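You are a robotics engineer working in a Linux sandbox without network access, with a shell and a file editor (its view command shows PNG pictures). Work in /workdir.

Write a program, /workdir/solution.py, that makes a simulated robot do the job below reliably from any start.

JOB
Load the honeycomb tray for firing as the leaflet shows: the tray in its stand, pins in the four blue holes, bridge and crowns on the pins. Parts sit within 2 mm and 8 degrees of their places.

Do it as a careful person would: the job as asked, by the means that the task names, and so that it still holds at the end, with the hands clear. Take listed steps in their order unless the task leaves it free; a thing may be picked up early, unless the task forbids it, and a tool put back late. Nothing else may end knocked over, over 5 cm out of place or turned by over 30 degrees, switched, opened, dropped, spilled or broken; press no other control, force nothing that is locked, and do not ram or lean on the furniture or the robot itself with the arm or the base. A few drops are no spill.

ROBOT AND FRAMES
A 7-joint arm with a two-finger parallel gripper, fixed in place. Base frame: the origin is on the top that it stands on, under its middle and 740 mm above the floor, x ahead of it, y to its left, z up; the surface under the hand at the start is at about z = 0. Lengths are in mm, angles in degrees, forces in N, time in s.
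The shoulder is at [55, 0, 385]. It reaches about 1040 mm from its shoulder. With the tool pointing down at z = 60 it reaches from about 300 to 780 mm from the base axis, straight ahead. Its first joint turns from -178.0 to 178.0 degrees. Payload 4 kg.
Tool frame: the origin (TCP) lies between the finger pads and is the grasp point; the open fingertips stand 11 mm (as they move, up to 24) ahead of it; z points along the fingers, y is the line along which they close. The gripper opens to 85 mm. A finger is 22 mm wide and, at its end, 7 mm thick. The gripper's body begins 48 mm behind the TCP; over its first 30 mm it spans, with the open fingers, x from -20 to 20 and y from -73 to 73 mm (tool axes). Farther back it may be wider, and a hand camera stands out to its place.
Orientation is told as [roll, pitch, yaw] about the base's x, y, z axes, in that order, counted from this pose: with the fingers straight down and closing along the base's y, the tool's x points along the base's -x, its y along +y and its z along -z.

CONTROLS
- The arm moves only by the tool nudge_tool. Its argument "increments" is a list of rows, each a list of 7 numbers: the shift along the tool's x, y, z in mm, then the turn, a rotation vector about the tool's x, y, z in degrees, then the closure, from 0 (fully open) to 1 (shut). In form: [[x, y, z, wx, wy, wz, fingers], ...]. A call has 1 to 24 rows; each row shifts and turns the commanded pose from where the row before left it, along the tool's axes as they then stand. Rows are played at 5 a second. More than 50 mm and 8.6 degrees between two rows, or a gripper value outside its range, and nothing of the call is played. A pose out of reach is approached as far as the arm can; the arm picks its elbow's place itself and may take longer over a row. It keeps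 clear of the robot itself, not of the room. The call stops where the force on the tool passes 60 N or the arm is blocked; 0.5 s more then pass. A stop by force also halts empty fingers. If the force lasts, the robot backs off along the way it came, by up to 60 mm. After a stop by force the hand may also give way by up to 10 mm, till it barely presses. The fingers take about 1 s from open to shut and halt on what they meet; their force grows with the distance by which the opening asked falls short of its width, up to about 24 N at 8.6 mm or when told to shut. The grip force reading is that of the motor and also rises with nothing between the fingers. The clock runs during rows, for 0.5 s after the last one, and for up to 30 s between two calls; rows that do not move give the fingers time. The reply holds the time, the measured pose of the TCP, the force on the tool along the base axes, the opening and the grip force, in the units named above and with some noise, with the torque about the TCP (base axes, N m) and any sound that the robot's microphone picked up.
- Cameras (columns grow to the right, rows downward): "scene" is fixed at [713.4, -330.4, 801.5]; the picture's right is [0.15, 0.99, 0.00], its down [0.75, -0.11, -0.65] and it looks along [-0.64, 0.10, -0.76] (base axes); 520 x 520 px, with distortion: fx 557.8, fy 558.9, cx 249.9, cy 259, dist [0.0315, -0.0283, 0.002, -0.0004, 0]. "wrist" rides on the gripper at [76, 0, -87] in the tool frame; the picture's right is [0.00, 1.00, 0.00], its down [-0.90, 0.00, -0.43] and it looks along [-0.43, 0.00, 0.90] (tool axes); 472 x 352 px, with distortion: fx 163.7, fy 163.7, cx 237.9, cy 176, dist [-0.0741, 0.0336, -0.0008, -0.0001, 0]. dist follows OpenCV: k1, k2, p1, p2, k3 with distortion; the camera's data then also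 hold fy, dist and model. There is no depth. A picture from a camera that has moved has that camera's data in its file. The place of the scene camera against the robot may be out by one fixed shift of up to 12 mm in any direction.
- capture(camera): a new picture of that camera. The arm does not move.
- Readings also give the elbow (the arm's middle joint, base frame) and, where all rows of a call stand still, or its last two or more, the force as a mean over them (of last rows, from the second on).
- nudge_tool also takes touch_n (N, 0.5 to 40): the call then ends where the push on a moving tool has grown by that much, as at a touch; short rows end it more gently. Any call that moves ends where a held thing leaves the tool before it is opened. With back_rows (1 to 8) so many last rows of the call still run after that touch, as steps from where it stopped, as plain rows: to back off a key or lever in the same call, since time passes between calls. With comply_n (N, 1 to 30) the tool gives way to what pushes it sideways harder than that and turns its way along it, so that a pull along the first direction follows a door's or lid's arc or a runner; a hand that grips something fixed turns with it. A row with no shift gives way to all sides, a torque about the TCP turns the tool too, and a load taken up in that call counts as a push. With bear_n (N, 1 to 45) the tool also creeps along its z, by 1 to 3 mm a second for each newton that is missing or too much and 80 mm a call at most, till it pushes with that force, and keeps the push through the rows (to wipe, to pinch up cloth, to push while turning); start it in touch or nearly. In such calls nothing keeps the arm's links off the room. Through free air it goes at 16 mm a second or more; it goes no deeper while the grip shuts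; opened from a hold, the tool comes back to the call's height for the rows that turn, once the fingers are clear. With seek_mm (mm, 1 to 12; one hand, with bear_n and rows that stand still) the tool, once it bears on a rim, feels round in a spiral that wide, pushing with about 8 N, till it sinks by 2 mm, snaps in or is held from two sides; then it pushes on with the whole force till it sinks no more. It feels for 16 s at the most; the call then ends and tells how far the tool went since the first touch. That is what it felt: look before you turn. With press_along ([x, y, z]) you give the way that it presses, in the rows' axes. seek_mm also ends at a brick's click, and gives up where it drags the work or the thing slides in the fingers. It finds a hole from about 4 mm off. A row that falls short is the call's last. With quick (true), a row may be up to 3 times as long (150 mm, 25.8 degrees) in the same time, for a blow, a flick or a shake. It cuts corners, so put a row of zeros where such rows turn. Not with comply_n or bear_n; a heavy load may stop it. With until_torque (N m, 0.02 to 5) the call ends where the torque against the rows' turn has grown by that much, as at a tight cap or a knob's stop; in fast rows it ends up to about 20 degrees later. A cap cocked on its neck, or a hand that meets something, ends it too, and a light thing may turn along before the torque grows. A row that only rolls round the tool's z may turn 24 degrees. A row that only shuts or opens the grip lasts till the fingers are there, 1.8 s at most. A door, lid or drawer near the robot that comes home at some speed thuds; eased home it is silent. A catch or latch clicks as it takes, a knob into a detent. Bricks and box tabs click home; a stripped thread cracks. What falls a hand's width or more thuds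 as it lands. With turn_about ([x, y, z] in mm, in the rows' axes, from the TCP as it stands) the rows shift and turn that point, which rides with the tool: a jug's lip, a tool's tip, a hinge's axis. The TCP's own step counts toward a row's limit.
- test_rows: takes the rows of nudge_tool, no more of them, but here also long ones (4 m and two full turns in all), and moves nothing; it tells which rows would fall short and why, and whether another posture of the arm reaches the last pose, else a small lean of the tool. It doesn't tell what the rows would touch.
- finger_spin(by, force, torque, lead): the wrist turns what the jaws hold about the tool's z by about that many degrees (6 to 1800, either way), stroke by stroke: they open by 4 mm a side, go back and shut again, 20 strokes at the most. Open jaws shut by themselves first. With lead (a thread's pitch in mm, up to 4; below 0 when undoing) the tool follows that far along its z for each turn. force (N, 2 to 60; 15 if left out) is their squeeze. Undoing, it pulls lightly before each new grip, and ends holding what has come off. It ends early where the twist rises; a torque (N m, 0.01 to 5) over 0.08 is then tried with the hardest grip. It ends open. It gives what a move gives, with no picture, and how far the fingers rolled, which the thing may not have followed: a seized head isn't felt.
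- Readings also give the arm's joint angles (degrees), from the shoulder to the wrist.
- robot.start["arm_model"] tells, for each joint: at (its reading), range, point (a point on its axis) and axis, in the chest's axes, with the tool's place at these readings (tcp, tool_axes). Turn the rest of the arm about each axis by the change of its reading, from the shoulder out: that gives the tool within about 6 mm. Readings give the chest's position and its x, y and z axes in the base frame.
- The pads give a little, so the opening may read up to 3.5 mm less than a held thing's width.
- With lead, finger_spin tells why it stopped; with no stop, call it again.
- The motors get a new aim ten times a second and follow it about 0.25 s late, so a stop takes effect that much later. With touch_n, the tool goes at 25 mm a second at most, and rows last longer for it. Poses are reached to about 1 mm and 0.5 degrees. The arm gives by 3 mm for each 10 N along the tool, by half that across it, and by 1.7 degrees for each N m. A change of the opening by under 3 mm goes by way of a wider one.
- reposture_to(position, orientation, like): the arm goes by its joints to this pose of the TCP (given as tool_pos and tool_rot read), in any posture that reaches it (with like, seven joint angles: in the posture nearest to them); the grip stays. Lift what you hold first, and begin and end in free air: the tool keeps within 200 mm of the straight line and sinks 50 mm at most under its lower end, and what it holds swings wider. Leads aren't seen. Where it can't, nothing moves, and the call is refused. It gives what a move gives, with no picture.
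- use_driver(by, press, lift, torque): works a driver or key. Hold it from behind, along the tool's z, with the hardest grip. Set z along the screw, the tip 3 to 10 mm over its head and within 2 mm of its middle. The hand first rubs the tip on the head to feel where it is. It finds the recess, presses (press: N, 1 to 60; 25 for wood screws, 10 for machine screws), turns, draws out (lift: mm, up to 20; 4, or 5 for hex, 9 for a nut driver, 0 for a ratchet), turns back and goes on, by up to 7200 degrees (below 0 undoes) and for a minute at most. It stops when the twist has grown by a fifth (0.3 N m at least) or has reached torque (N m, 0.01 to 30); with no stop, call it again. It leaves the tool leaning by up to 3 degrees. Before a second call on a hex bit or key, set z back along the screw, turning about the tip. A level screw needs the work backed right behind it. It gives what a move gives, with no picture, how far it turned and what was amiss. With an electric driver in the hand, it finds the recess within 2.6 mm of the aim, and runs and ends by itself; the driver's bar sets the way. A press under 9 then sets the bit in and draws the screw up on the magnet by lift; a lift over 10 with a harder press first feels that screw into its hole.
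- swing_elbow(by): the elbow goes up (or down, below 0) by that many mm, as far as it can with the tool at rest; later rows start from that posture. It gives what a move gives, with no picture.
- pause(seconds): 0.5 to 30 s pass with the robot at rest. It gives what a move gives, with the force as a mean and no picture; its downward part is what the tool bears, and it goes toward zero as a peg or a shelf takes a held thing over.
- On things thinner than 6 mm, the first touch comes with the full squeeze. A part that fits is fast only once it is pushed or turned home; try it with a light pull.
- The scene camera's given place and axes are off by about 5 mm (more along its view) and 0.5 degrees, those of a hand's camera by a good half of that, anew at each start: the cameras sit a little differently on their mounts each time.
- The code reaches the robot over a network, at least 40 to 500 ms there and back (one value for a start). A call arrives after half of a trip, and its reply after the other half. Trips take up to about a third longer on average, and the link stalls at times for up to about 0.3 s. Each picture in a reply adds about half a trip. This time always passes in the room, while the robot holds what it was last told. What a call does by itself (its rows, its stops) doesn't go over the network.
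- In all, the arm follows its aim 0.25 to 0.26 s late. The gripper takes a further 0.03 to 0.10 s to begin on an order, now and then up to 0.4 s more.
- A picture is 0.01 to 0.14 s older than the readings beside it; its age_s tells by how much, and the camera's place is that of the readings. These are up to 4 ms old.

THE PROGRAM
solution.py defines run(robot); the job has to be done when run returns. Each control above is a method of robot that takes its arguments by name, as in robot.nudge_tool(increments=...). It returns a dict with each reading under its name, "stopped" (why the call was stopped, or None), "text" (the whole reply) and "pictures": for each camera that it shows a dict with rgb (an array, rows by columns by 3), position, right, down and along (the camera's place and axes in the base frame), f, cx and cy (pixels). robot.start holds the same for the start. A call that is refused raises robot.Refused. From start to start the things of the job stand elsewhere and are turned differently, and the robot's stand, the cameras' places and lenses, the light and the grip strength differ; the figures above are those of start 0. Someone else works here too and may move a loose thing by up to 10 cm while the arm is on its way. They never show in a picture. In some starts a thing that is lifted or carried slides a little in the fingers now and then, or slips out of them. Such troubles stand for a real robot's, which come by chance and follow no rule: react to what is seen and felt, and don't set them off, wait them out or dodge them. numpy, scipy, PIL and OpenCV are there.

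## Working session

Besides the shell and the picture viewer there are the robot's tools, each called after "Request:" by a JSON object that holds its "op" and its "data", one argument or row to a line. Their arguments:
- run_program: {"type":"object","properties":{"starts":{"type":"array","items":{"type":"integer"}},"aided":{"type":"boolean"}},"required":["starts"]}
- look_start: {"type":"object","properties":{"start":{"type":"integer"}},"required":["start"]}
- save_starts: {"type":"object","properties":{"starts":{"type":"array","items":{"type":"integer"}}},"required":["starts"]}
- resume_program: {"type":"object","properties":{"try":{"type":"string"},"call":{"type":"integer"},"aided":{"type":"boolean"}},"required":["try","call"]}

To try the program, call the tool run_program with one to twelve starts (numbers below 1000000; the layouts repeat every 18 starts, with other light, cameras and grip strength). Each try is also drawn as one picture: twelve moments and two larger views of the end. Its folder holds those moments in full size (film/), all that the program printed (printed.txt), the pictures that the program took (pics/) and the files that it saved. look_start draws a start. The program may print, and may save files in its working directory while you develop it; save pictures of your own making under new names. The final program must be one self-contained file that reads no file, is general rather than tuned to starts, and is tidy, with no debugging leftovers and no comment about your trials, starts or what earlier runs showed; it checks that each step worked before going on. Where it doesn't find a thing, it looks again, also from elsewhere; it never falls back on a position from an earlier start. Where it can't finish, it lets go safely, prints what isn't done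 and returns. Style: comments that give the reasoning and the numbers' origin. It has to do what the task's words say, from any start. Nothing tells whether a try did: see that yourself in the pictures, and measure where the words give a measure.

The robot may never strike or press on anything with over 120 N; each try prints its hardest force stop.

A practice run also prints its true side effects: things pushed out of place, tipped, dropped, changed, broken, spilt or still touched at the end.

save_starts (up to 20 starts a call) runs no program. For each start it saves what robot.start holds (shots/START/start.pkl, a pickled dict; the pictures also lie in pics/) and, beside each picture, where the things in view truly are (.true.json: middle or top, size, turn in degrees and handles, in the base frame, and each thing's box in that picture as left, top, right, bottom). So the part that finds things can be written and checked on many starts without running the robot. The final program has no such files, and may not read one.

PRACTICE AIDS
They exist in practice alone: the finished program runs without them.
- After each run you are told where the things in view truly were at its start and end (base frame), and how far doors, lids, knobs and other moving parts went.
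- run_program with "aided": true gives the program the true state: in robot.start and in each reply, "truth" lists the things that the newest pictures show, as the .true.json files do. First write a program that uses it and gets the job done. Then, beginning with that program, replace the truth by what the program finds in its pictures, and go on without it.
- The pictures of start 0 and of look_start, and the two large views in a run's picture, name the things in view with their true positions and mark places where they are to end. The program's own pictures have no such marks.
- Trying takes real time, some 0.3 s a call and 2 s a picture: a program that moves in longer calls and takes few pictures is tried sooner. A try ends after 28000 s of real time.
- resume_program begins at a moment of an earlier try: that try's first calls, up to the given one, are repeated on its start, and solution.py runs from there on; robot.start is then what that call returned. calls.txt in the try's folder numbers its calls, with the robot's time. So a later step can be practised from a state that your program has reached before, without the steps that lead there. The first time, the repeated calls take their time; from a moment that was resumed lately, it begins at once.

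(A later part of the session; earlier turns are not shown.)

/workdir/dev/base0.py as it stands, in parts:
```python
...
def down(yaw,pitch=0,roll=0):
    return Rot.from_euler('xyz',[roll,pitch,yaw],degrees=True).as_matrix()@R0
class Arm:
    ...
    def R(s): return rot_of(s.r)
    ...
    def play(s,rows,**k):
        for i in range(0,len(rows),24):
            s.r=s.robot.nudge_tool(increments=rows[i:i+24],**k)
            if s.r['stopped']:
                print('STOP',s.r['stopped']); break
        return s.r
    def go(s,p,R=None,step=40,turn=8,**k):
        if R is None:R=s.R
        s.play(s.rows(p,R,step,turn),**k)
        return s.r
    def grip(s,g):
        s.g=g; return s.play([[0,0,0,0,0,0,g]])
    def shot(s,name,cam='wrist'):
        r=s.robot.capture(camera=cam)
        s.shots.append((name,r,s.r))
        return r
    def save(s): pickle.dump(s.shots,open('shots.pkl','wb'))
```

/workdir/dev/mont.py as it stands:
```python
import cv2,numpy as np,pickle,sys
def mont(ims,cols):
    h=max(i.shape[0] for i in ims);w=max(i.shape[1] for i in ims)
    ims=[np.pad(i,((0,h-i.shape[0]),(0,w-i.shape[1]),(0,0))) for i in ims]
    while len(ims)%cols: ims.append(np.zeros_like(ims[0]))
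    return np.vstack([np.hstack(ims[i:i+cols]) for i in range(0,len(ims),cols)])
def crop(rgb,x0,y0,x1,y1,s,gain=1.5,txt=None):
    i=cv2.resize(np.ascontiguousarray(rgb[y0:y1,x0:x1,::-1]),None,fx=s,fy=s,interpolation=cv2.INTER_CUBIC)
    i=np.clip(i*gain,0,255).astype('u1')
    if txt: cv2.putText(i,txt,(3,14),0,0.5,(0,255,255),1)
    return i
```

View /tmp/a.png

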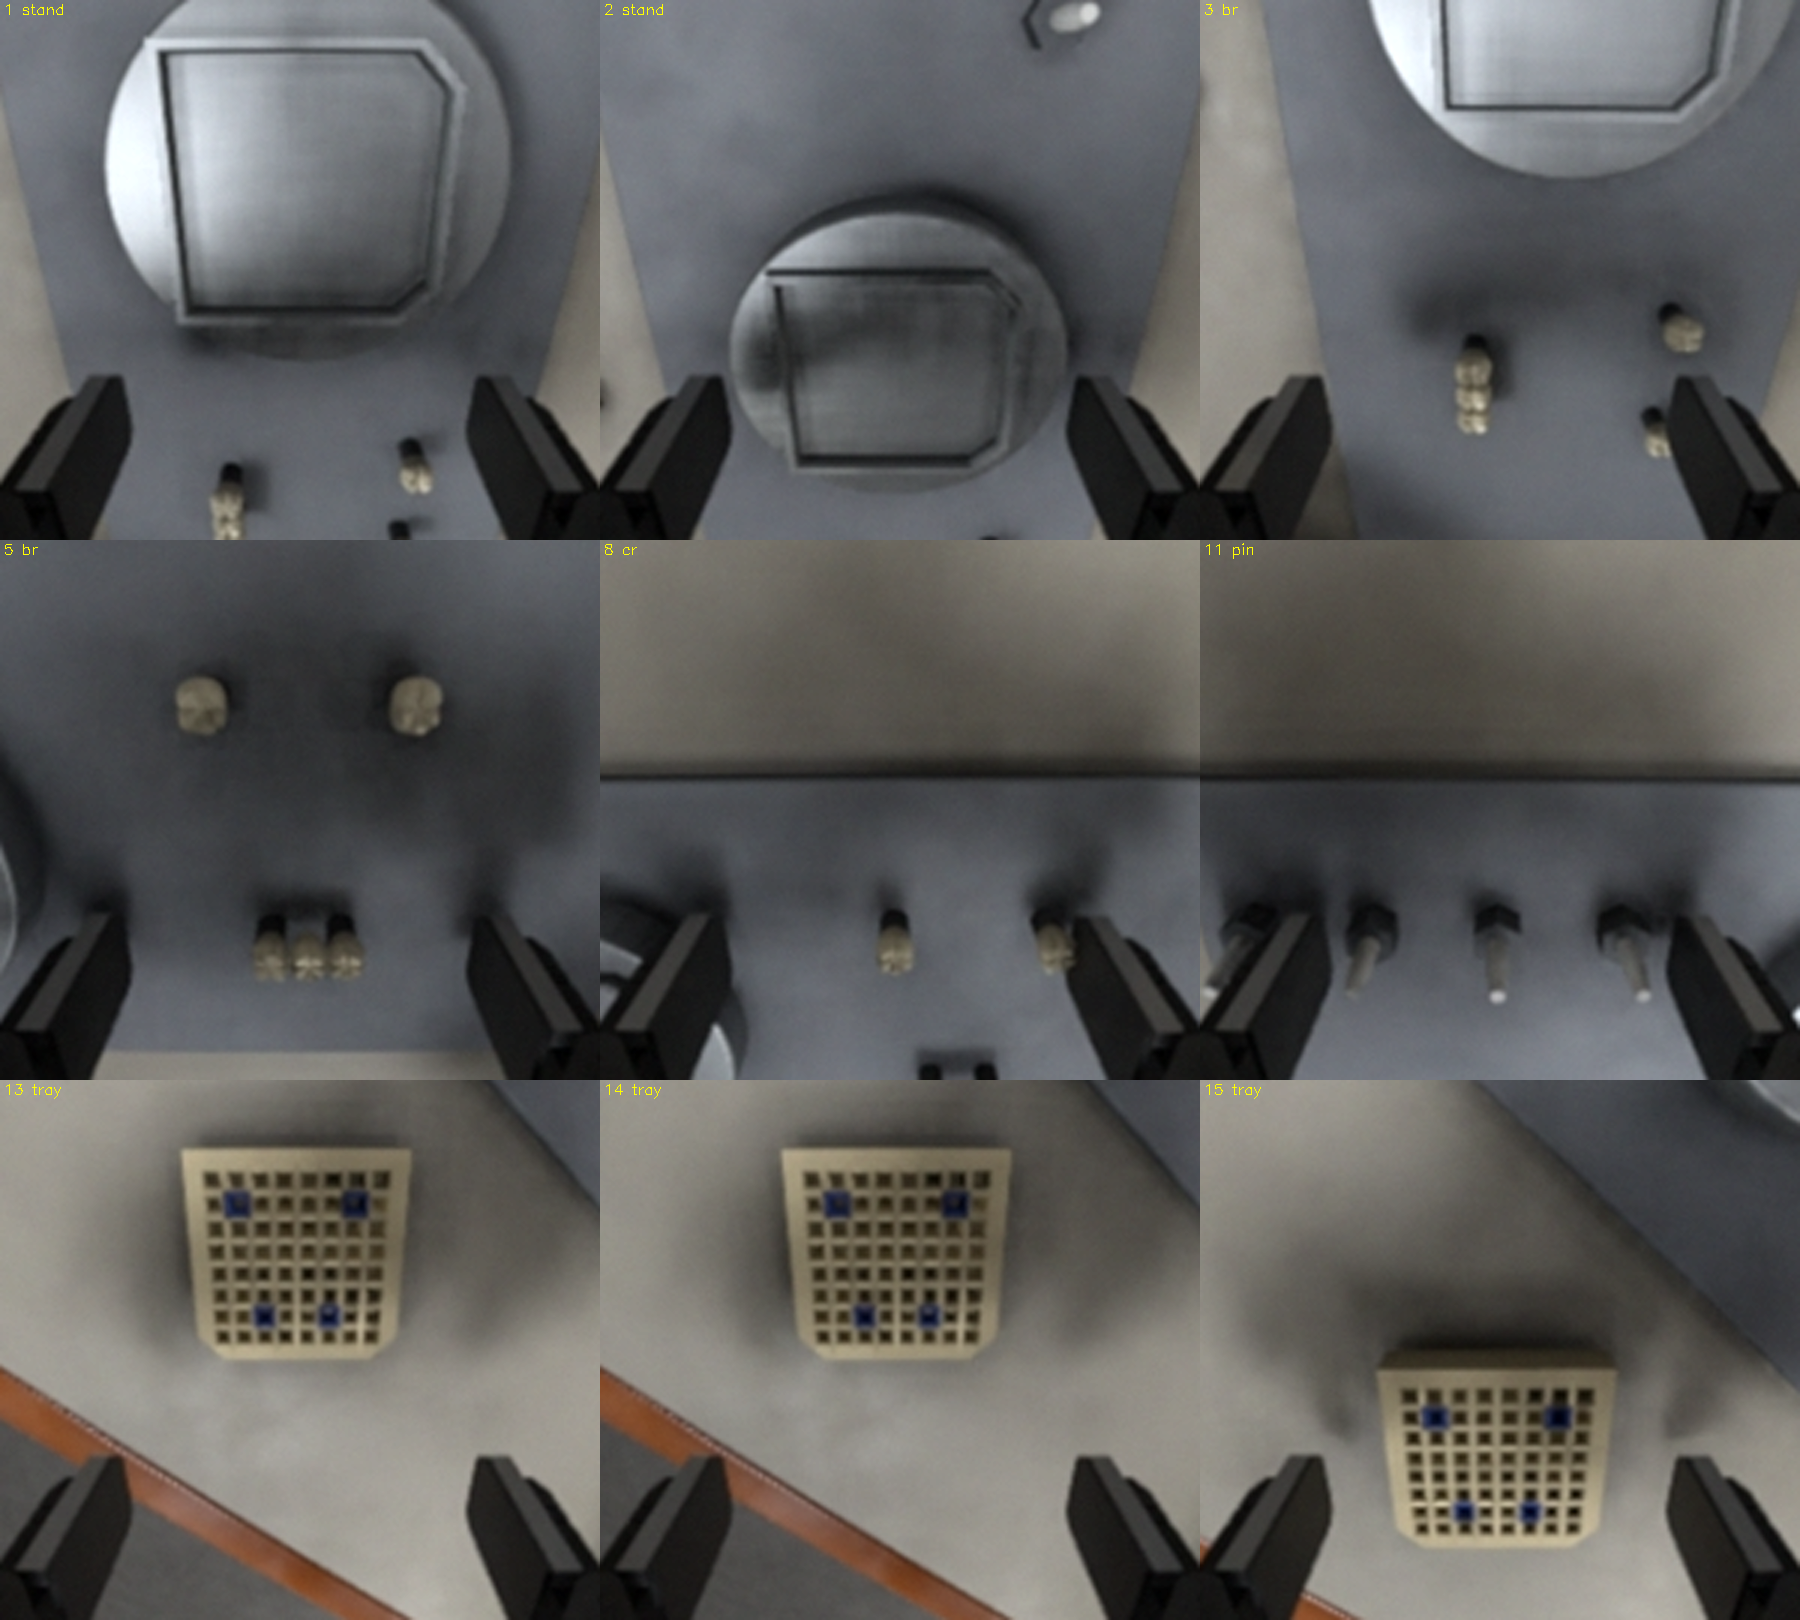

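```bash
cd /workdir; cat dev/base0.py > solution.py; cat >> solution.py <<'E'
def run(robot):
    a=Arm(robot)
    np.set_printoptions(precision=2,suppress=True)
    a.go([145,-322,300],down(0))
    a.go([145,-322,200],down(110))
    def err(p,R): return a.p-p, Rot.from_matrix(a.R@R.T).as_rotvec(degrees=True)
    for lean in (0,8):
      for p in ([145,-322,90],[204,-430,70]):
        p=np.array(p,float);R=down(135,-lean)
        a.go(p,R,step=25); print('first',*err(p,R),a.r['joint angles'])
        for k in range(2):
            a.play([[0]*7]*3); print('  wait',*err(p,R))
        for k in range(5):
            a.go(p,R); print('  corr',*err(p,R))
        for ax in range(3):
            q=a.p
            out=[]
            for d in (.2,.2,.2,.2,-.2,-.2,-.2,-.2):
                row=[0.]*7;row[ax]=d
                a.play([row]); out.append(a.R.T@(a.p-q))
            print('axis',ax,np.array(out).T)
        q=a.p
        for k in range(5):
            a.play([[0,0,2,0,0,0,0]]*2); print('   down',a.R.T@(a.p-q),a.r['contact_force'])
    print(a.r['text'])
    a.r=robot.pause(seconds=1); print(a.r['text'])
    for g in (.2,.4,.6,.7,.8,.85,.9,.95,1):
        a.grip(g); print(g,a.r['gripper_width'],a.r['finger_force'],a.r['time']); a.shot(f'g{g}')
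    a.save()
E
```

```text
(no output)
```

Request:
{"op": "run_program", "data": {
  "starts": [0]
}}

```text
start 0: the program ran to its end; ended at 174 s after 169 calls; force stops 0; side effects: ft pin1 is still touched; picture: runs/006_start0/film.png
truly, at the start (base frame, mm): honeycomb tray middle [226.0, -206.0, 7.0], turned -5.0 degrees; firing pin middle [226.0, -452.0, 20.0], turned -45.0 degrees; firing pin middle [204.0, -430.0, 20.0], turned -45.0 degrees; firing pin middle [181.0, -407.0, 20.0], turned -45.0 degrees; firing pin middle [249.0, -475.0, 20.0], turned -45.0 degrees; unglazed crown middle [57.0, -283.0, 19.0], turned 135.0 degrees; unglazed crown middle [29.0, -254.0, 19.0], turned 135.0 degrees; porcelain bridge middle [85.0, -226.0, 19.0], turned 135.0 degrees; leaflet middle [-29.0, -507.0, 133.0], turned 133.0 degrees; steel tray stand middle [145.0, -322.0, 16.0], turned 135.0 degrees; firing board middle [145.0, -322.0, 10.0], turned 135.0 degrees
truly, at the end (base frame, mm): honeycomb tray middle [226.0, -206.0, 7.0], turned -5.0 degrees; firing pin middle [226.0, -452.0, 20.0], turned -45.0 degrees; firing pin middle [204.0, -430.0, 20.0], turned -45.0 degrees; firing pin middle [181.0, -407.0, 20.0], turned -45.0 degrees; firing pin middle [249.0, -475.0, 20.0], turned -45.0 degrees; unglazed crown middle [57.0, -283.0, 19.0], turned 135.0 degrees; unglazed crown middle [29.0, -254.0, 19.0], turned 135.0 degrees; porcelain bridge middle [85.0, -226.0, 19.0], turned 135.0 degrees; steel tray stand middle [145.0, -322.0, 16.0], turned 135.0 degrees; firing board middle [145.0, -322.0, 10.0], turned 135.0 degrees; leaflet middle [-29.0, -507.0, 133.0], turned 133.0 degrees; folded teal shirt middle [470.0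, -652.0, 29.0], turned 136.0 degrees
0.   0.   0.   1.05 0.93 0.86 1.04 0.92]]
axis 2 [[-0.07 -0.07 -0.07 -0.07  0.01 -0.15 -0.14 -0.07]
 [-0.07 -0.07 -0.07 -0.07 -0.14  0.    0.    0.07]
 [ 0.01  0.01  0.01  0.01  1.11 -0.08  0.02  0.01]]
   down [-0.73 -0.55  3.94] [0.1, -0.5, 0.6]
   down [-0.94 -1.24  8.52] [-1.3, -0.2, 0.0]
   down [-0.91 -0.23 12.66] [0.2, -0.1, 0.2]
   down [-0.89  0.63 15.78] [-0.1, 1.1, -0.2]
   down [-0.33  0.51 20.75] [0.9, 0.8, 0.2]
first [3.  0.9 0.9] [-0.14 -0.    0.21] [-80.6, 53.6, -18.7, 96.8, 27.9, 42.1, 0.9]
  wait [2.6 0.8 1.2] [-0.28 -0.    0.23]
  wait [2.6 0.9 1.1] [-0.21  0.07  0.23]
  corr [-0.4  0.3 -0.5] [ 0.14  0.   -0.11]
  corr [-1.7 -0.8  1. ] [ 0.07  0.07 -0.1 ]
  corr [ 0.6 -0.1 -0.4] [ 0.07  0.07 -0.1 ]
  corr [0.6 0.4 0.5] [ 0.07  0.07 -0.1 ]
  corr [-1.1  0.2 -0.1] [-0.42  0.14  0.35]
axis 0 [[ 0.07  0.07  1.    0.94  0.02 -0.27 -0.15 -0.22]
 [-0.07 -0.07 -0.7  -0.63 -0.71 -0.36 -0.36 -0.43]
 [-0.01 -0.01 -0.04  0.07  0.09  0.64  0.42  0.43]]
axis 1 [[ 0.07  0.21  0.28  0.21  0.28  0.28  0.28  0.28]
 [ 0.07  0.64  0.71  0.64  0.71  0.71  0.71  0.71]
 [-0.01 -0.02 -0.03 -0.02 -0.03 -0.03 -0.03 -0.03]]
axis 2 [[ 0.    0.8  -0.25 -0.28 -0.29 -0.28 -0.28 -0.28]
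 [ 0.   -0.63 -0.57 -0.78 -0.78 -0.78 -0.78 -0.78]
 [ 0.    0.09  0.23  0.54  0.44  0.54  0.54  0.54]]
   down [-0.07  0.83  2.64] [0.0, -0.6, -0.1]
   down [0.01 0.52 6.36] [-0.7, 0.4, -0.5]
   down [ 0.22 -0.58 11.47] [1.2, -0.1, 0.7]
   down [ 0.81 -0.32 14.73] [-0.8, -0.4, 0.2]
   down [ 0.83 -1.06 19.06] [0.3, -0.2, 0.5]
time: 157.6
tool_pos: [202.4, -427.3, 50.0]
tool_rot: [0.4, -7.8, 135.3]
contact_force: [0.3, -0.2, 0.5]
moment: [-0.03, 0.01, -0.01]
gripper_width: 85.4
finger_force: 0.0
joint angles: [-80.0, 55.5, -17.1, 97.6, 28.8, 38.9, 0.4]
elbow: [113.9, -339.3, 624.0]
joints allow a turn about the tool's z of: [250.0, -200.0]
chest position: [-0.1, -0.0, 384.9]
chest axes: [[1.0, 0.0, 0.0], [0.0, 1.0, 0.0], [0.0, 0.0, 1.0]]
time: 159.3
tool_pos: [202.5, -427.3, 50.2]
tool_rot: [0.4, -7.8, 135.3]
contact_force: [-0.1, 0.4, -0.2]
mean force: [0.02, -0.11, -0.16]
moment: [0.02, 0.0, -0.03]
gripper_width: 85.4
finger_force: 0.1
joint angles: [-80.0, 55.5, -17.1, 97.6, 28.8, 38.9, 0.4]
elbow: [111.7, -342.5, 625.8]
chest position: [-0.1, -0.0, 384.9]
chest axes: [[1.0, 0.0, 0.0], [0.0, 1.0, 0.0], [0.0, 0.0, 1.0]]
0.2 68.7 0.0 160.7
0.4 51.2 0.0 162.4
0.6 34.2 0.0 164.1
0.7 25.2 0.2 165.6
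0.8 17.2 0.0 167.2
0.85 13.2 0.2 168.7
0.9 8.3 0.1 170.2
0.95 4.7 0.1 171.9
1 4.0 20.6 173.4
```

```bash
cd /workdir; head -100 runs/006_start0/printed.txt; python3 -c "
import sys;sys.path.insert(0,'dev')
from mont import *
S=pickle.load(open('runs/006_start0/shots.pkl','rb'))
ims=[crop(r['pictures']['wrist']['rgb'],168,150,308,290,4,txt=f'{k} {n}') for k,(n,r,s) in enumerate(S)]
cv2.imwrite('/tmp/a.png',mont([ims[i] for i in (2,4,5,6,7,8)],3))
"
```

```text
first [-1.3 -2.3  0.5] [-0.14  0.14  0.1 ] [-83.7, 40.8, -11.0, 127.9, 32.2, 13.8, -1.0]
  wait [-1.1 -2.4  1.3] [-0.28  0.14 -0.  ]
  wait [-1.1 -2.3  1.2] [-0.28  0.14 -0.  ]
  corr [-0.6  1.3 -0.1] [ 0.21  0.07 -0.  ]
  corr [-0.1  1.   0.5] [-0.07 -0.21  0.  ]
  corr [-0.2 -1.2 -1.3] [-0.07 -0.21  0.  ]
  corr [ 1.3 -0.5  0.4] [0.   0.28 0.  ]
  corr [ 0.   1.  -0.6] [-0.   -0.14  0.  ]
axis 0 [[ 0.42 -0.07  0.   -0.07 -0.07 -0.07 -0.07 -0.07]
 [ 1.13 -0.07  0.14  0.07  0.07  0.07  0.07  0.07]
 [-0.1  -0.1  -0.1  -0.1  -0.1  -0.1  -0.1  -0.1 ]]
axis 1 [[-0.99 -0.92 -0.14 -0.21 -0.92 -0.85 -0.28 -0.21]
 [ 0.71  0.78  1.56  1.49  0.78  0.85  1.56  0.07]
 [-0.   -0.    0.1   0.1  -1.1  -0.9   0.3   0.2 ]]
axis 2 [[-0.71 -0.56 -0.56 -0.56 -0.85 -0.64 -0.64 -0.56]
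 [ 0.85  0.85  0.85  0.85 -0.57  0.07  0.07  0.14]
 [-0.1  -0.2  -0.2  -0.2   0.1   0.1   0.1  -1.1 ]]
   down [0.9  0.93 4.3 ] [-0.4, 0.8, -0.3]
   down [-0.95  1.07  7.79] [0.4, -0.2, -0.6]
   down [ 0.88  1.22 11.8 ] [-0.1, -0.6, -0.2]
   down [ 0.79  0.88 16.6 ] [1.0, -0.4, -0.1]
   down [ 0.42 -0.03 21.2 ] [0.3, 0.1, -0.1]
first [-1.4  1.8  1.6] [0.21 0.21 0.  ] [-83.6, 50.5, -18.1, 105.0, 29.6, 29.5, 0.5]
  wait [-1.6  2.   2. ] [0.   0.14 0.  ]
  wait [-1.7  2.   1.9] [0.   0.14 0.  ]
  corr [-0.1 -0.6  0.1] [0.   0.14 0.  ]
  corr [ 0.8 -0.9 -1.2] [0.   0.14 0.  ]
  corr [-0.4  1.   0.8] [-0.07 -0.35  0.  ]
  corr [ 0.4 -0.7  0.2] [0.   0.14 0.  ]
  corr [ 0.5 -0.5  0.1] [0.   0.14 0.  ]
axis 0 [[-0.07  0.    0.28  0.5   0.43  0.36  0.36  0.36]
 [ 0.07  0.    0.56  0.49  0.28  0.35  0.35  0.35]
 [ 0.    0.    0.7   0.5   1.6   1.6   1.6   1.6 ]]
axis 1 [[ 0.    0.    0.    0.21  0.21  0.21  0.21  0.21]
 [ 0.    0.    0.    0.07  0.07  0.07  0.07  0.07]
 [ 0.    0.    0.   -1.   -1.   -1.   -1.   -1.  ]]
axis 2 [[ 0.    0.28 -0.07  0.07  0.   -0.14  0.35  0.07]
 [ 0.   -0.57 -0.07 -0.07 -0.14 -0.28  0.78 -0.35]
 [ 0.    1.1   1.1   1.    1.    0.1   0.1   0.3 ]]
   down [-0.63 -0.08  3.4 ] [-0.3, 0.1, -0.5]
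   down [-0.9  -0.09  9.6 ] [0.1, -0.2, -1.1]
   down [-0.76 -0.09 12.9 ] [-0.6, -0.4, -0.5]
   down [-1.03  0.89 16.7 ] [-0.1, 0.4, 0.1]
   down [-1.38  0.67 21.6 ] [-0.4, 0.2, 0.4]
first [0.8 0.4 0.6] [-0.21 -0.07  0.11] [-82.6, 43.2, -14.9, 121.3, 31.1, 27.1, -3.0]
  wait [1.1 0.2 0.3] [-0.07 -0.07  0.1 ]
  wait [1.1 0.2 0.3] [-0.07 -0.07  0.1 ]
  corr [0.1 0.6 0.2] [-0.07 -0.07  0.1 ]
  corr [ 0.1 -0.8  0.7] [ 0.21 -0.07 -0.23]
  corr [-0.8  0.1 -0.5] [ 0.21 -0.07 -0.23]
  corr [0.5 0.3 0.6] [-0.28 -0.    0.33]
  corr [ 0.2  0.2 -0.4] [ 0.21 -0.07 -0.23]
axis 0 [[ 0.59  0.52  0.52  1.85  1.26  0.17  0.3   0.3 ]
 [ 1.13  1.06  1.06  1.12  0.27  1.13  0.99  0.99]
 [ 0.11  0.12  0.12 -0.07 -1.19 -0.84 -0.95 -0.95]]
axis 1 [[0.   0.   0.   0.44 0.56 0.34 0.51 0.63]
 [0.   0.   0.   0.14 0.14 0.21 0.21 0.21]
 [0.   0.   0.   1.05 0.93 0.86 1.04 0.92]]
axis 2 [[-0.07 -0.07 -0.07 -0.07  0.01 -0.15 -0.14 -0.07]
 [-0.07 -0.07 -0.07 -0.07 -0.14  0.    0.    0.07]
 [ 0.01  0.01  0.01  0.01  1.11 -0.08  0.02  0.01]]
   down [-0.73 -0.55  3.94] [0.1, -0.5, 0.6]
   down [-0.94 -1.24  8.52] [-1.3, -0.2, 0.0]
   down [-0.91 -0.23 12.66] [0.2, -0.1, 0.2]
   down [-0.89  0.63 15.78] [-0.1, 1.1, -0.2]
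   down [-0.33  0.51 20.75] [0.9, 0.8, 0.2]
first [3.  0.9 0.9] [-0.14 -0.    0.21] [-80.6, 53.6, -18.7, 96.8, 27.9, 42.1, 0.9]
  wait [2.6 0.8 1.2] [-0.28 -0.    0.23]
  wait [2.6 0.9 1.1] [-0.21  0.07  0.23]
  corr [-0.4  0.3 -0.5] [ 0.14  0.   -0.11]
  corr [-1.7 -0.8  1. ] [ 0.07  0.07 -0.1 ]
  corr [ 0.6 -0.1 -0.4] [ 0.07  0.07 -0.1 ]
  corr [0.6 0.4 0.5] [ 0.07  0.07 -0.1 ]
  corr [-1.1  0.2 -0.1] [-0.42  0.14  0.35]
axis 0 [[ 0.07  0.07  1.    0.94  0.02 -0.27 -0.15 -0.22]
 [-0.07 -0.07 -0.7  -0.63 -0.71 -0.36 -0.36 -0.43]
 [-0.01 -0.01 -0.04  0.07  0.09  0.64  0.42  0.43]]
axis 1 [[ 0.07  0.21  0.28  0.21  0.28  0.28  0.28  0.28]
 [ 0.07  0.64  0.71  0.64  0.71  0.71  0.71  0.71]
 [-0.01 -0.02 -0.03 -0.02 -0.03 -0.03 -0.03 -0.03]]
axis 2 [[ 0.    0.8  -0.25 -0.28 -0.29 -0.28 -0.28 -0.28]
 [ 0.   -0.63 -0.57 -0.78 -0.78 -0.78 -0.78 -0.78]
 [ 0.    0.09  0.23  0.54  0.44  0.54  0.54  0.54]]
   down [-0.07  0.83  2.64] [0.0, -0.6, -0.1]
   down [0.01 0.52 6.36] [-0.7, 0.4, -0.5]
   down [ 0.22 -0.58 11.47] [1.2, -0.1, 0.7]
   down [ 0.81 -0.32 14.73] [-0.8, -0.4, 0.2]
   down [ 0.83 -1.06 19.06] [0.3, -0.2, 0.5]
time: 157.6
tool_pos: [202.4, -427.3, 50.0]
tool_rot: [0.4, -7.8, 135.3]
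contact_force: [0.3, -0.2, 0.5]
moment: [-0.03, 0.01, -0.01]
gripper_width: 85.4
finger_force: 0.0
joint angles: [-80.0, 55.5, -17.1, 97.6, 28.8, 38.9, 0.4]
elbow: [113.9, -339.3, 624.0]
joints allow a turn about the tool's z of: [250.0, -200.0]
chest position: [-0.1, -0.0, 384.9]
chest axes: [[1.0, 0.0, 0.0], [0.0, 1.0, 0.0], [0.0, 0.0, 1.0]]
```

View /tmp/a.png

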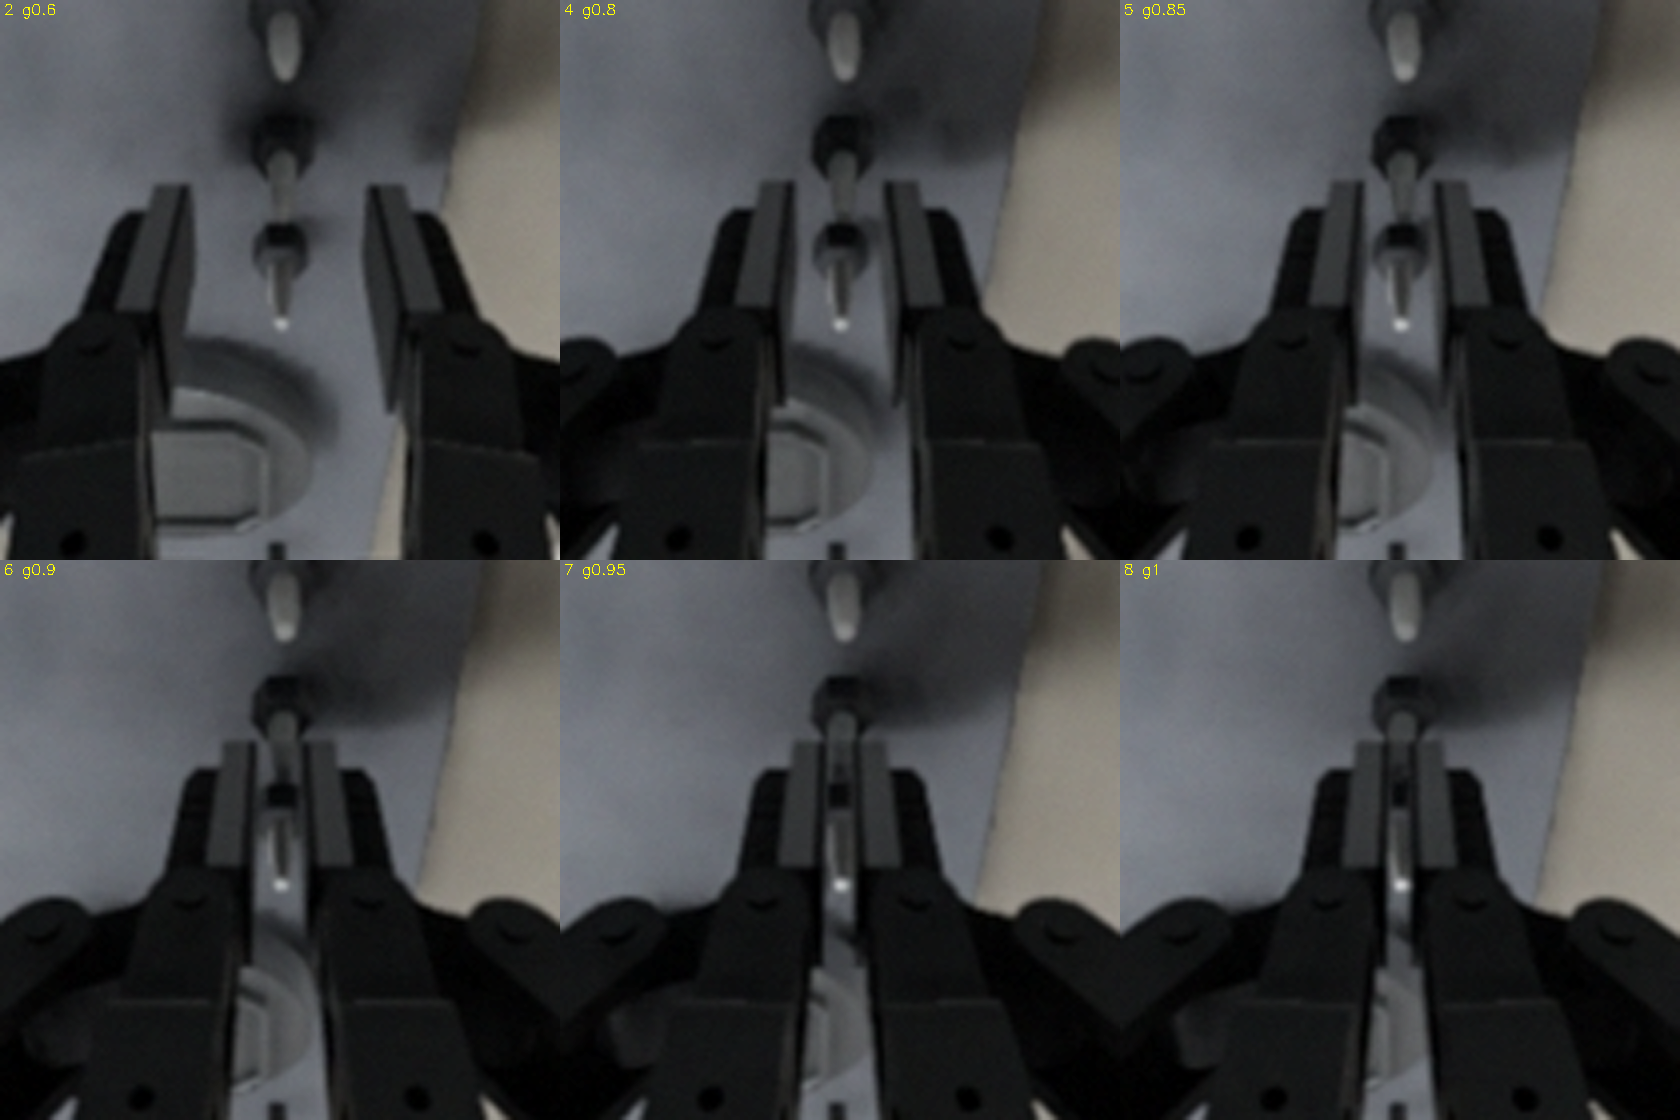

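```bash
cd /workdir; cat dev/base0.py > solution.py; cat >> solution.py <<'E'
def run(robot):
    a=Arm(robot)
    np.set_printoptions(precision=2,suppress=True)
    a.go([145,-322,300],down(0))
    a.go([145,-322,200],down(110))
    p=np.array([145,-322,90.]);R=down(135,0)
    a.go(p,R,step=25);a.play([[0]*7]*3)
    L=[]
    def log(tag,row): L.append((tag,row,a.r['tool_pos'],a.r['tool_rot'],a.r['joint angles'],a.r['time']))
    for k in range(8):
        a.play([[0]*7]);log('still',[0]*7)
    for ax in (2,0,1):
        for d in [.2]*30+[-.2]*30:
            row=[0.]*7;row[ax]=d
            a.play([row]);log(f'ax{ax}',row)
    for d in [.2]*20+[-.2]*20:
        row=[0.]*7;row[2]=d
        a.play([row],touch_n=5);log(f'touch',row)
    for d in [.2]*20+[-.2]*20:
        row=[0.]*7;row[2]=d
        a.play([row],comply_n=5);log(f'comply',row)
    pickle.dump(L,open('log.pkl','wb'))
E
```

```text
(no output)
```

Request:
{"op": "run_program", "data": {
  "starts": [0]
}}

```text
start 0: the program ran to its end; ended at 264 s after 272 calls; force stops 0; side effects: none; picture: runs/007_start0/film.png
truly, at the start (base frame, mm): honeycomb tray middle [226.0, -206.0, 7.0], turned -5.0 degrees; firing pin middle [226.0, -452.0, 20.0], turned -45.0 degrees; firing pin middle [204.0, -430.0, 20.0], turned -45.0 degrees; firing pin middle [181.0, -407.0, 20.0], turned -45.0 degrees; firing pin middle [249.0, -475.0, 20.0], turned -45.0 degrees; unglazed crown middle [57.0, -283.0, 19.0], turned 135.0 degrees; unglazed crown middle [29.0, -254.0, 19.0], turned 135.0 degrees; porcelain bridge middle [85.0, -226.0, 19.0], turned 135.0 degrees; leaflet middle [-29.0, -507.0, 133.0], turned 133.0 degrees; steel tray stand middle [145.0, -322.0, 16.0], turned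 135.0 degrees; firing board middle [145.0, -322.0, 10.0], turned 135.0 degrees
truly, at the end (base frame, mm): honeycomb tray middle [226.0, -206.0, 7.0], turned -5.0 degrees; firing pin middle [226.0, -452.0, 20.0], turned -45.0 degrees; firing pin middle [204.0, -430.0, 20.0], turned -45.0 degrees; firing pin middle [181.0, -407.0, 20.0], turned -45.0 degrees; firing pin middle [249.0, -475.0, 20.0], turned -45.0 degrees; unglazed crown middle [57.0, -283.0, 19.0], turned 135.0 degrees; unglazed crown middle [29.0, -254.0, 19.0], turned 135.0 degrees; porcelain bridge middle [85.0, -226.0, 19.0], turned 135.0 degrees; steel tray stand middle [145.0, -322.0, 16.0], turned 135.0 degrees; firing board middle [145.0, -322.0, 10.0], turned 135.0 degrees; leaflet middle [-29.0, -507.0, 133.0], turned 133.0 degrees
```

```bash
cd /workdir; python3 -c "
import pickle,numpy as np
L=pickle.load(open('runs/007_start0/log.pkl','rb'))
c=np.zeros(3);p0=np.array([145,-322,90.])
a=np.radians(135);R=np.array([[-np.cos(a),-np.sin(a),0],[-np.sin(a),np.cos(a),0],[0,0,-1]])
last=None
for k,(tag,row,p,r,j,t) in enumerate(L[:128]):
    c+=row[:3]
    q=R@(np.array(p)-p0)
    if last is None or np.abs(q-last).max()>0.16:
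        print(k,tag,'%.1f %.1f %.1f'%tuple(c),'| %5.1f %5.1f %5.1f |'%tuple(q),*r,'|',*j)
    last=q
for k,(tag,row,p,r,j,t) in list(enumerate(L))[188:]:
    c+=row[:3]
    q=R@(np.array(p)-p0)
    if last is None or np.abs(q-last).max()>0.16:
        print(k,tag,'%.1f'%c[2],'| %5.1f %5.1f %5.1f |'%tuple(q))
    last=q
"
```

```text
0 still 0.0 0.0 0.0 |  -0.1   1.9  -0.9 | 0.2 -0.1 134.8 | -83.6 40.6 -10.9 128.1 32.1 13.8 -1.3
8 ax2 0.0 0.0 0.2 |  -0.1   1.8   0.4 | 0.2 -0.1 134.8 | -83.4 40.8 -10.8 128.1 32.2 13.6 -1.4
9 ax2 0.0 0.0 0.4 |   0.1   1.9   0.2 | 0.2 0.0 134.8 | -83.4 40.8 -10.7 128.1 32.2 13.6 -1.4
11 ax2 0.0 0.0 0.8 |  -0.8   0.8   0.1 | 0.2 0.0 134.8 | -83.2 40.8 -10.6 128.3 32.2 13.4 -1.5
12 ax2 0.0 0.0 1.0 |  -0.9   0.9   1.5 | 0.2 -0.1 134.8 | -83.1 41.0 -10.4 128.3 32.3 13.2 -1.6
13 ax2 0.0 0.0 1.2 |  -0.8   1.1   1.3 | 0.2 0.0 134.8 | -83.1 40.9 -10.4 128.3 32.3 13.1 -1.6
16 ax2 0.0 0.0 1.8 |  -0.9   0.8   2.7 | 0.2 -0.1 134.8 | -83.0 41.1 -10.2 128.3 32.4 12.9 -1.6
17 ax2 0.0 0.0 2.0 |  -0.8   0.8   2.5 | 0.2 0.0 134.8 | -83.0 41.1 -10.2 128.3 32.4 12.9 -1.6
18 ax2 0.0 0.0 2.2 |  -0.8   1.1   1.3 | 0.2 0.0 134.8 | -83.1 40.9 -10.4 128.3 32.3 13.1 -1.6
19 ax2 0.0 0.0 2.4 |  -0.8   1.0   1.5 | 0.2 -0.1 134.8 | -83.1 40.9 -10.4 128.3 32.3 13.1 -1.5
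20 ax2 0.0 0.0 2.6 |  -0.8   0.6   2.7 | 0.2 -0.1 134.8 | -82.9 41.1 -10.2 128.3 32.3 12.9 -1.6
21 ax2 0.0 0.0 2.8 |  -0.8   0.7   2.5 | 0.2 0.0 134.8 | -82.9 41.1 -10.2 128.3 32.3 12.9 -1.6
22 ax2 0.0 0.0 3.0 |  -1.8   1.4   2.6 | 0.2 -0.1 134.8 | -83.1 41.1 -10.1 128.4 32.4 12.8 -1.5
23 ax2 0.0 0.0 3.2 |  -0.7   0.6   3.7 | 0.2 -0.1 134.8 | -82.8 41.3 -10.0 128.3 32.4 12.7 -1.7
24 ax2 0.0 0.0 3.4 |  -1.0   1.3   3.0 | 0.2 0.0 134.8 | -83.0 41.1 -10.1 128.4 32.4 12.8 -1.6
25 ax2 0.0 0.0 3.6 |  -1.1   1.0   4.2 | 0.2 -0.1 134.8 | -82.8 41.3 -9.9 128.4 32.4 12.6 -1.6
26 ax2 0.0 0.0 3.8 |  -1.1   1.1   4.0 | 0.2 0.0 134.8 | -82.8 41.3 -9.9 128.4 32.4 12.6 -1.6
27 ax2 0.0 0.0 4.0 |  -1.8   0.4   3.9 | 0.2 -0.1 134.8 | -82.7 41.3 -9.8 128.5 32.5 12.4 -1.7
29 ax2 0.0 0.0 4.4 |  -1.2   1.2   4.1 | 0.2 0.0 134.8 | -82.8 41.3 -9.9 128.3 32.4 12.6 -1.6
32 ax2 0.0 0.0 5.0 |  -0.6   2.3   4.3 | 0.2 -0.1 134.8 | -83.0 41.4 -10.0 128.2 32.4 12.8 -1.5
33 ax2 0.0 0.0 5.2 |   0.4   1.3   5.3 | 0.2 -0.1 134.8 | -82.6 41.6 -9.8 128.1 32.4 12.6 -1.7
34 ax2 0.0 0.0 5.4 |  -0.6   2.2   5.3 | 0.2 0.0 134.8 | -82.8 41.5 -9.8 128.2 32.5 12.5 -1.6
35 ax2 0.0 0.0 5.6 |  -1.5   0.8   5.3 | 0.2 -0.1 134.8 | -82.6 41.5 -9.6 128.5 32.5 12.3 -1.7
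36 ax2 0.0 0.0 5.8 |  -1.3   0.8   5.2 | 0.2 0.0 134.8 | -82.6 41.5 -9.6 128.4 32.5 12.3 -1.7
37 ax2 0.0 0.0 6.0 |  -1.3   1.7   5.3 | 0.2 0.0 134.8 | -82.8 41.5 -9.7 128.4 32.5 12.3 -1.6
38 ax2 0.0 0.0 5.8 |  -1.5   1.3   5.4 | 0.2 -0.1 134.8 | -82.7 41.5 -9.6 128.4 32.5 12.3 -1.6
40 ax2 0.0 0.0 5.4 |  -1.5   1.3   4.3 | 0.2 0.0 134.8 | -82.8 41.3 -9.8 128.4 32.4 12.5 -1.6
42 ax2 0.0 0.0 5.0 |  -1.6   1.3   3.3 | 0.2 0.0 134.8 | -82.9 41.2 -10.0 128.4 32.4 12.7 -1.5
43 ax2 0.0 0.0 4.8 |  -1.5   1.2   3.5 | 0.2 -0.1 134.8 | -82.9 41.2 -10.0 128.4 32.4 12.7 -1.5
46 ax2 0.0 0.0 4.2 |  -2.1   2.1   3.6 | 0.2 -0.1 134.8 | -83.1 41.2 -9.9 128.5 32.4 12.6 -1.4
47 ax2 0.0 0.0 4.0 |  -0.9   2.2   3.5 | 0.2 -0.1 134.8 | -83.1 41.3 -10.1 128.2 32.3 12.9 -1.4
48 ax2 0.0 0.0 3.8 |  -1.7   1.1   3.6 | 0.2 -0.1 134.8 | -82.9 41.2 -9.9 128.4 32.4 12.6 -1.5
51 ax2 0.0 0.0 3.2 |  -0.6   0.7   3.5 | 0.2 -0.1 134.8 | -82.7 41.2 -9.9 128.3 32.3 12.7 -1.6
52 ax2 0.0 0.0 3.0 |  -0.6   0.8   2.5 | 0.2 0.0 134.8 | -82.9 41.1 -10.1 128.3 32.2 12.9 -1.5
54 ax2 0.0 0.0 2.6 |  -0.6   0.5   1.7 | 0.2 0.0 134.8 | -83.0 40.9 -10.3 128.3 32.1 13.1 -1.4
55 ax2 0.0 0.0 2.4 |  -0.7   0.4   1.9 | 0.2 -0.1 134.8 | -83.0 41.0 -10.3 128.3 32.1 13.1 -1.4
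58 ax2 0.0 0.0 1.8 |  -0.7   0.8   0.6 | 0.2 0.0 134.8 | -83.1 40.8 -10.4 128.3 32.1 13.3 -1.4
59 ax2 0.0 0.0 1.6 |  -0.3   1.8   0.8 | 0.2 -0.1 134.8 | -83.3 40.9 -10.5 128.1 32.0 13.4 -1.3
61 ax2 0.0 0.0 1.2 |  -0.7   0.8   0.8 | 0.2 -0.1 134.8 | -83.1 40.8 -10.4 128.3 32.1 13.3 -1.4
63 ax2 0.0 0.0 0.8 |  -0.8   2.1  -0.1 | 0.2 0.0 134.8 | -83.5 40.7 -10.7 128.2 32.0 13.5 -1.1
64 ax2 0.0 0.0 0.6 |  -1.0   2.0   0.1 | 0.2 -0.1 134.8 | -83.5 40.7 -10.7 128.2 32.0 13.5 -1.1
65 ax2 0.0 0.0 0.4 |   0.1   1.6  -1.3 | 0.2 0.0 134.8 | -83.5 40.5 -10.8 128.1 31.9 13.8 -1.1
66 ax2 0.0 0.0 0.2 |  -0.1   1.5  -1.2 | 0.2 -0.1 134.8 | -83.5 40.6 -10.8 128.1 31.9 13.8 -1.1
67 ax2 0.0 0.0 -0.0 |  -1.6   1.3  -1.2 | 0.2 -0.1 134.8 | -83.5 40.5 -10.7 128.4 32.0 13.6 -1.1
68 ax0 0.2 0.0 -0.0 |  -0.9   2.2  -0.2 | 0.2 -0.1 134.8 | -83.5 40.7 -10.7 128.2 32.0 13.6 -1.1
72 ax0 1.0 0.0 -0.0 |  -0.2   1.5  -1.2 | 0.2 0.0 134.8 | -84.8 40.8 -12.7 128.0 36.0 14.5 -5.2
73 ax0 1.2 0.0 -0.0 |   0.5   2.3  -0.9 | 0.2 -0.1 134.8 | -85.0 40.9 -12.8 127.9 36.0 14.6 -5.0
74 ax0 1.4 0.0 -0.0 |   0.4   2.1   0.4 | 0.2 -0.1 134.8 | -84.8 41.1 -12.5 127.9 36.0 14.4 -5.1
75 ax0 1.6 0.0 -0.0 |   1.2   1.6  -0.5 | 0.2 0.0 134.8 | -84.6 40.9 -12.6 127.9 35.9 14.4 -5.2
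76 ax0 1.8 0.0 -0.0 |   1.1   1.6  -0.3 | 0.2 -0.1 134.8 | -84.6 41.0 -12.6 127.9 35.9 14.4 -5.2
81 ax0 2.8 0.0 -0.0 |   1.4   2.3  -0.4 | 0.2 -0.1 134.8 | -84.8 41.0 -12.7 127.7 35.9 14.6 -5.1
83 ax0 3.2 0.0 -0.0 |   2.4   1.6  -0.3 | 0.2 -0.1 134.8 | -84.6 41.0 -12.7 127.6 35.8 14.7 -5.1
84 ax0 3.4 0.0 -0.0 |   2.4   1.7  -1.4 | 0.2 0.0 134.8 | -84.8 40.9 -12.9 127.6 35.8 14.8 -5.1
85 ax0 3.6 0.0 -0.0 |   2.4   1.6  -1.2 | 0.2 -0.1 134.8 | -84.7 40.9 -12.9 127.6 35.8 14.8 -5.1
87 ax0 4.0 0.0 -0.0 |   3.3   1.0  -1.2 | 0.2 -0.1 134.8 | -84.6 40.9 -12.9 127.6 35.7 14.9 -5.1
89 ax0 4.4 0.0 -0.0 |   3.3   1.1   0.1 | 0.2 -0.1 134.8 | -84.5 41.1 -12.7 127.6 35.8 14.7 -5.2
90 ax0 4.6 0.0 -0.0 |   3.3   1.2  -0.1 | 0.2 0.0 134.8 | -84.5 41.1 -12.7 127.6 35.8 14.7 -5.2
92 ax0 5.0 0.0 -0.0 |   3.3   1.9  -0.2 | 0.2 -0.1 134.8 | -84.6 41.1 -12.8 127.4 35.7 14.8 -5.1
94 ax0 5.4 0.0 -0.0 |   4.5   1.4  -0.1 | 0.2 -0.1 134.8 | -84.4 41.1 -12.8 127.3 35.7 14.9 -5.2
95 ax0 5.6 0.0 -0.0 |   4.9   1.8   0.1 | 0.2 -0.1 134.8 | -84.6 41.2 -12.9 127.2 35.6 15.0 -5.1
97 ax0 6.0 0.0 -0.0 |   6.2   1.5   0.0 | 0.2 -0.1 134.8 | -84.4 41.2 -12.9 127.1 35.6 15.1 -5.2
98 ax0 5.8 0.0 -0.0 |   5.2   0.6   0.0 | 0.2 -0.1 134.8 | -84.3 41.2 -12.8 127.3 35.6 14.9 -5.3
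99 ax0 5.6 0.0 -0.0 |   4.5   1.3  -0.2 | 0.2 -0.1 134.8 | -84.4 41.2 -12.8 127.4 35.6 14.8 -5.2
103 ax0 4.8 0.0 -0.0 |   3.6   1.8   0.1 | 0.2 -0.1 134.8 | -84.6 41.1 -12.7 127.4 35.7 14.8 -5.1
105 ax0 4.4 0.0 -0.0 |   3.0   1.1   0.1 | 0.2 0.0 134.8 | -84.4 41.1 -12.6 127.6 35.7 14.6 -5.2
110 ax0 3.4 0.0 -0.0 |   2.3   1.8   0.2 | 0.2 0.0 134.8 | -84.5 41.1 -12.6 127.7 35.8 14.5 -5.1
113 ax0 2.8 0.0 -0.0 |   1.4   2.1   0.4 | 0.2 0.0 134.8 | -84.7 41.1 -12.5 127.8 35.8 14.4 -5.0
115 ax0 2.4 0.0 -0.0 |   1.0   1.3  -1.1 | 0.2 0.0 134.8 | -84.6 40.9 -12.6 127.9 35.8 14.5 -5.0
118 ax0 1.8 0.0 -0.0 |   0.4   0.4  -0.8 | 0.2 0.0 134.8 | -84.4 40.8 -12.5 128.1 35.8 14.3 -5.1
121 ax0 1.2 0.0 -0.0 |  -1.4   0.3  -0.5 | 0.2 -0.1 134.8 | -84.5 40.8 -12.3 128.3 35.9 14.1 -5.1
122 ax0 1.0 0.0 -0.0 |  -0.8   0.7  -0.7 | 0.2 0.0 134.8 | -84.5 40.8 -12.3 128.3 35.9 14.1 -5.1
127 ax0 -0.0 0.0 -0.0 |  -1.8   1.6  -0.6 | 0.2 -0.1 134.8 | -84.7 40.8 -12.3 128.3 35.9 14.1 -5.0
188 touch 0.2 |  -1.1   0.9   0.3 |
189 touch 0.4 |  -1.9   1.6   0.2 |
190 touch 0.6 |  -1.7   1.6   0.1 |
195 touch 1.6 |  -0.9   0.5   1.1 |
196 touch 1.8 |  -0.8   0.6   1.6 |
197 touch 2.0 |  -0.6   0.7   0.6 |
198 touch 2.2 |  -1.2   0.8   1.9 |
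199 touch 2.4 |  -1.3   0.6   2.1 |
203 touch 3.2 |  -1.4   0.6   3.2 |
204 touch 3.4 |  -0.4   1.6   3.0 |
205 touch 3.6 |  -0.6   1.6   3.1 |
207 touch 4.0 |  -0.7   1.4   4.4 |
208 touch 3.8 |  -0.1   1.1   4.0 |
209 touch 3.6 |  -1.6   0.9   3.4 |
210 touch 3.4 |  -2.3   1.3   3.2 |
211 touch 3.2 |  -1.3   0.7   3.0 |
213 touch 2.8 |  -2.1   1.3   2.1 |
214 touch 2.6 |  -2.1   1.3   2.3 |
215 touch 2.4 |  -1.4   2.3   1.2 |
216 touch 2.2 |  -0.6   1.4   1.3 |
217 touch 2.0 |  -1.3   1.0   1.6 |
218 touch 1.8 |  -1.3   2.3   1.2 |
219 touch 1.6 |  -0.5   1.5   1.5 |
221 touch 1.2 |  -1.4   0.6   1.4 |
222 touch 1.0 |  -1.0   0.8   0.3 |
223 touch 0.8 |  -1.1   0.7   0.5 |
224 touch 0.6 |  -2.2   1.3   0.5 |
226 touch 0.2 |  -0.4   1.6   0.5 |
227 touch -0.0 |  -1.0   0.4  -0.5 |
228 comply 0.2 |  -1.1   0.5  -0.3 |
229 comply 0.4 |  -1.2   0.5   0.7 |
230 comply 0.6 |  -1.1   0.5   0.5 |
234 comply 1.4 |  -1.3   0.6   1.8 |
235 comply 1.6 |  -1.2   0.6   1.6 |
239 comply 2.4 |  -1.5   0.5   2.9 |
240 comply 2.6 |  -1.3   0.5   2.7 |
245 comply 3.6 |  -1.1   0.8   3.1 |
246 comply 3.8 |  -1.0   1.0   4.2 |
247 comply 4.0 |  -1.0   1.0   4.0 |
250 comply 3.4 |  -1.0   1.0   3.1 |
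255 comply 2.4 |  -0.9   0.8   2.0 |
256 comply 2.2 |  -1.1   0.8   2.2 |
259 comply 1.6 |  -0.8   0.8   1.1 |
260 comply 1.4 |  -1.0   0.8   1.3 |
264 comply 0.6 |  -0.8   1.0   0.0 |
265 comply 0.4 |  -1.0   1.0   0.2 |
```

```bash
cd /workdir; python3 -c "
import pickle,numpy as np,cv2
L=pickle.load(open('runs/007_start0/log.pkl','rb'))
P=np.array([l[2] for l in L]);J=np.array([l[4] for l in L])
a=np.radians(135);R=np.array([[-np.cos(a),-np.sin(a),0],[-np.sin(a),np.cos(a),0],[0,0,-1]])
C=np.cumsum([l[1][:3] for l in L],0)@R+np.array([145,-322,90.])
im=np.full((1100,1700,3),255,'u1')
for ax in range(3):
    off=np.mean(P[:,ax]-C[:,ax]); print(off,np.std(P[:,ax]-C[:,ax]),np.ptp(P[:,ax]-C[:,ax]))
    m=C[:,ax].mean()
    f=lambda v:(180+ax*360-(v-m)*35)
    for y in np.arange(np.floor(m-5),m+5): cv2.line(im,(0,int(f(y))),(1700,int(f(y))),(225,225,225),1)
    for k in range(len(L)):
        cv2.circle(im,(20+k*6,int(f(P[k,ax]))),2,(0,0,200),-1);cv2.circle(im,(20+k*6,int(f(C[k,ax]+off))),1,(0,0,0),-1)
cv2.imwrite('/tmp/a.png',im)
print(sorted(set(tuple(l[3]) for l in L)))
"
```

```text
-1.5925373134328373 0.46380028799954304 2.587005768508874
-0.062468502883740444 0.5488369976579788 3.0485281374238298
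0.2876865671641799 0.5044184092701263 3.200000000000003
[(0.2, -0.1, 134.8), (0.2, -0.1, 134.9), (0.2, 0.0, 134.8)]
```

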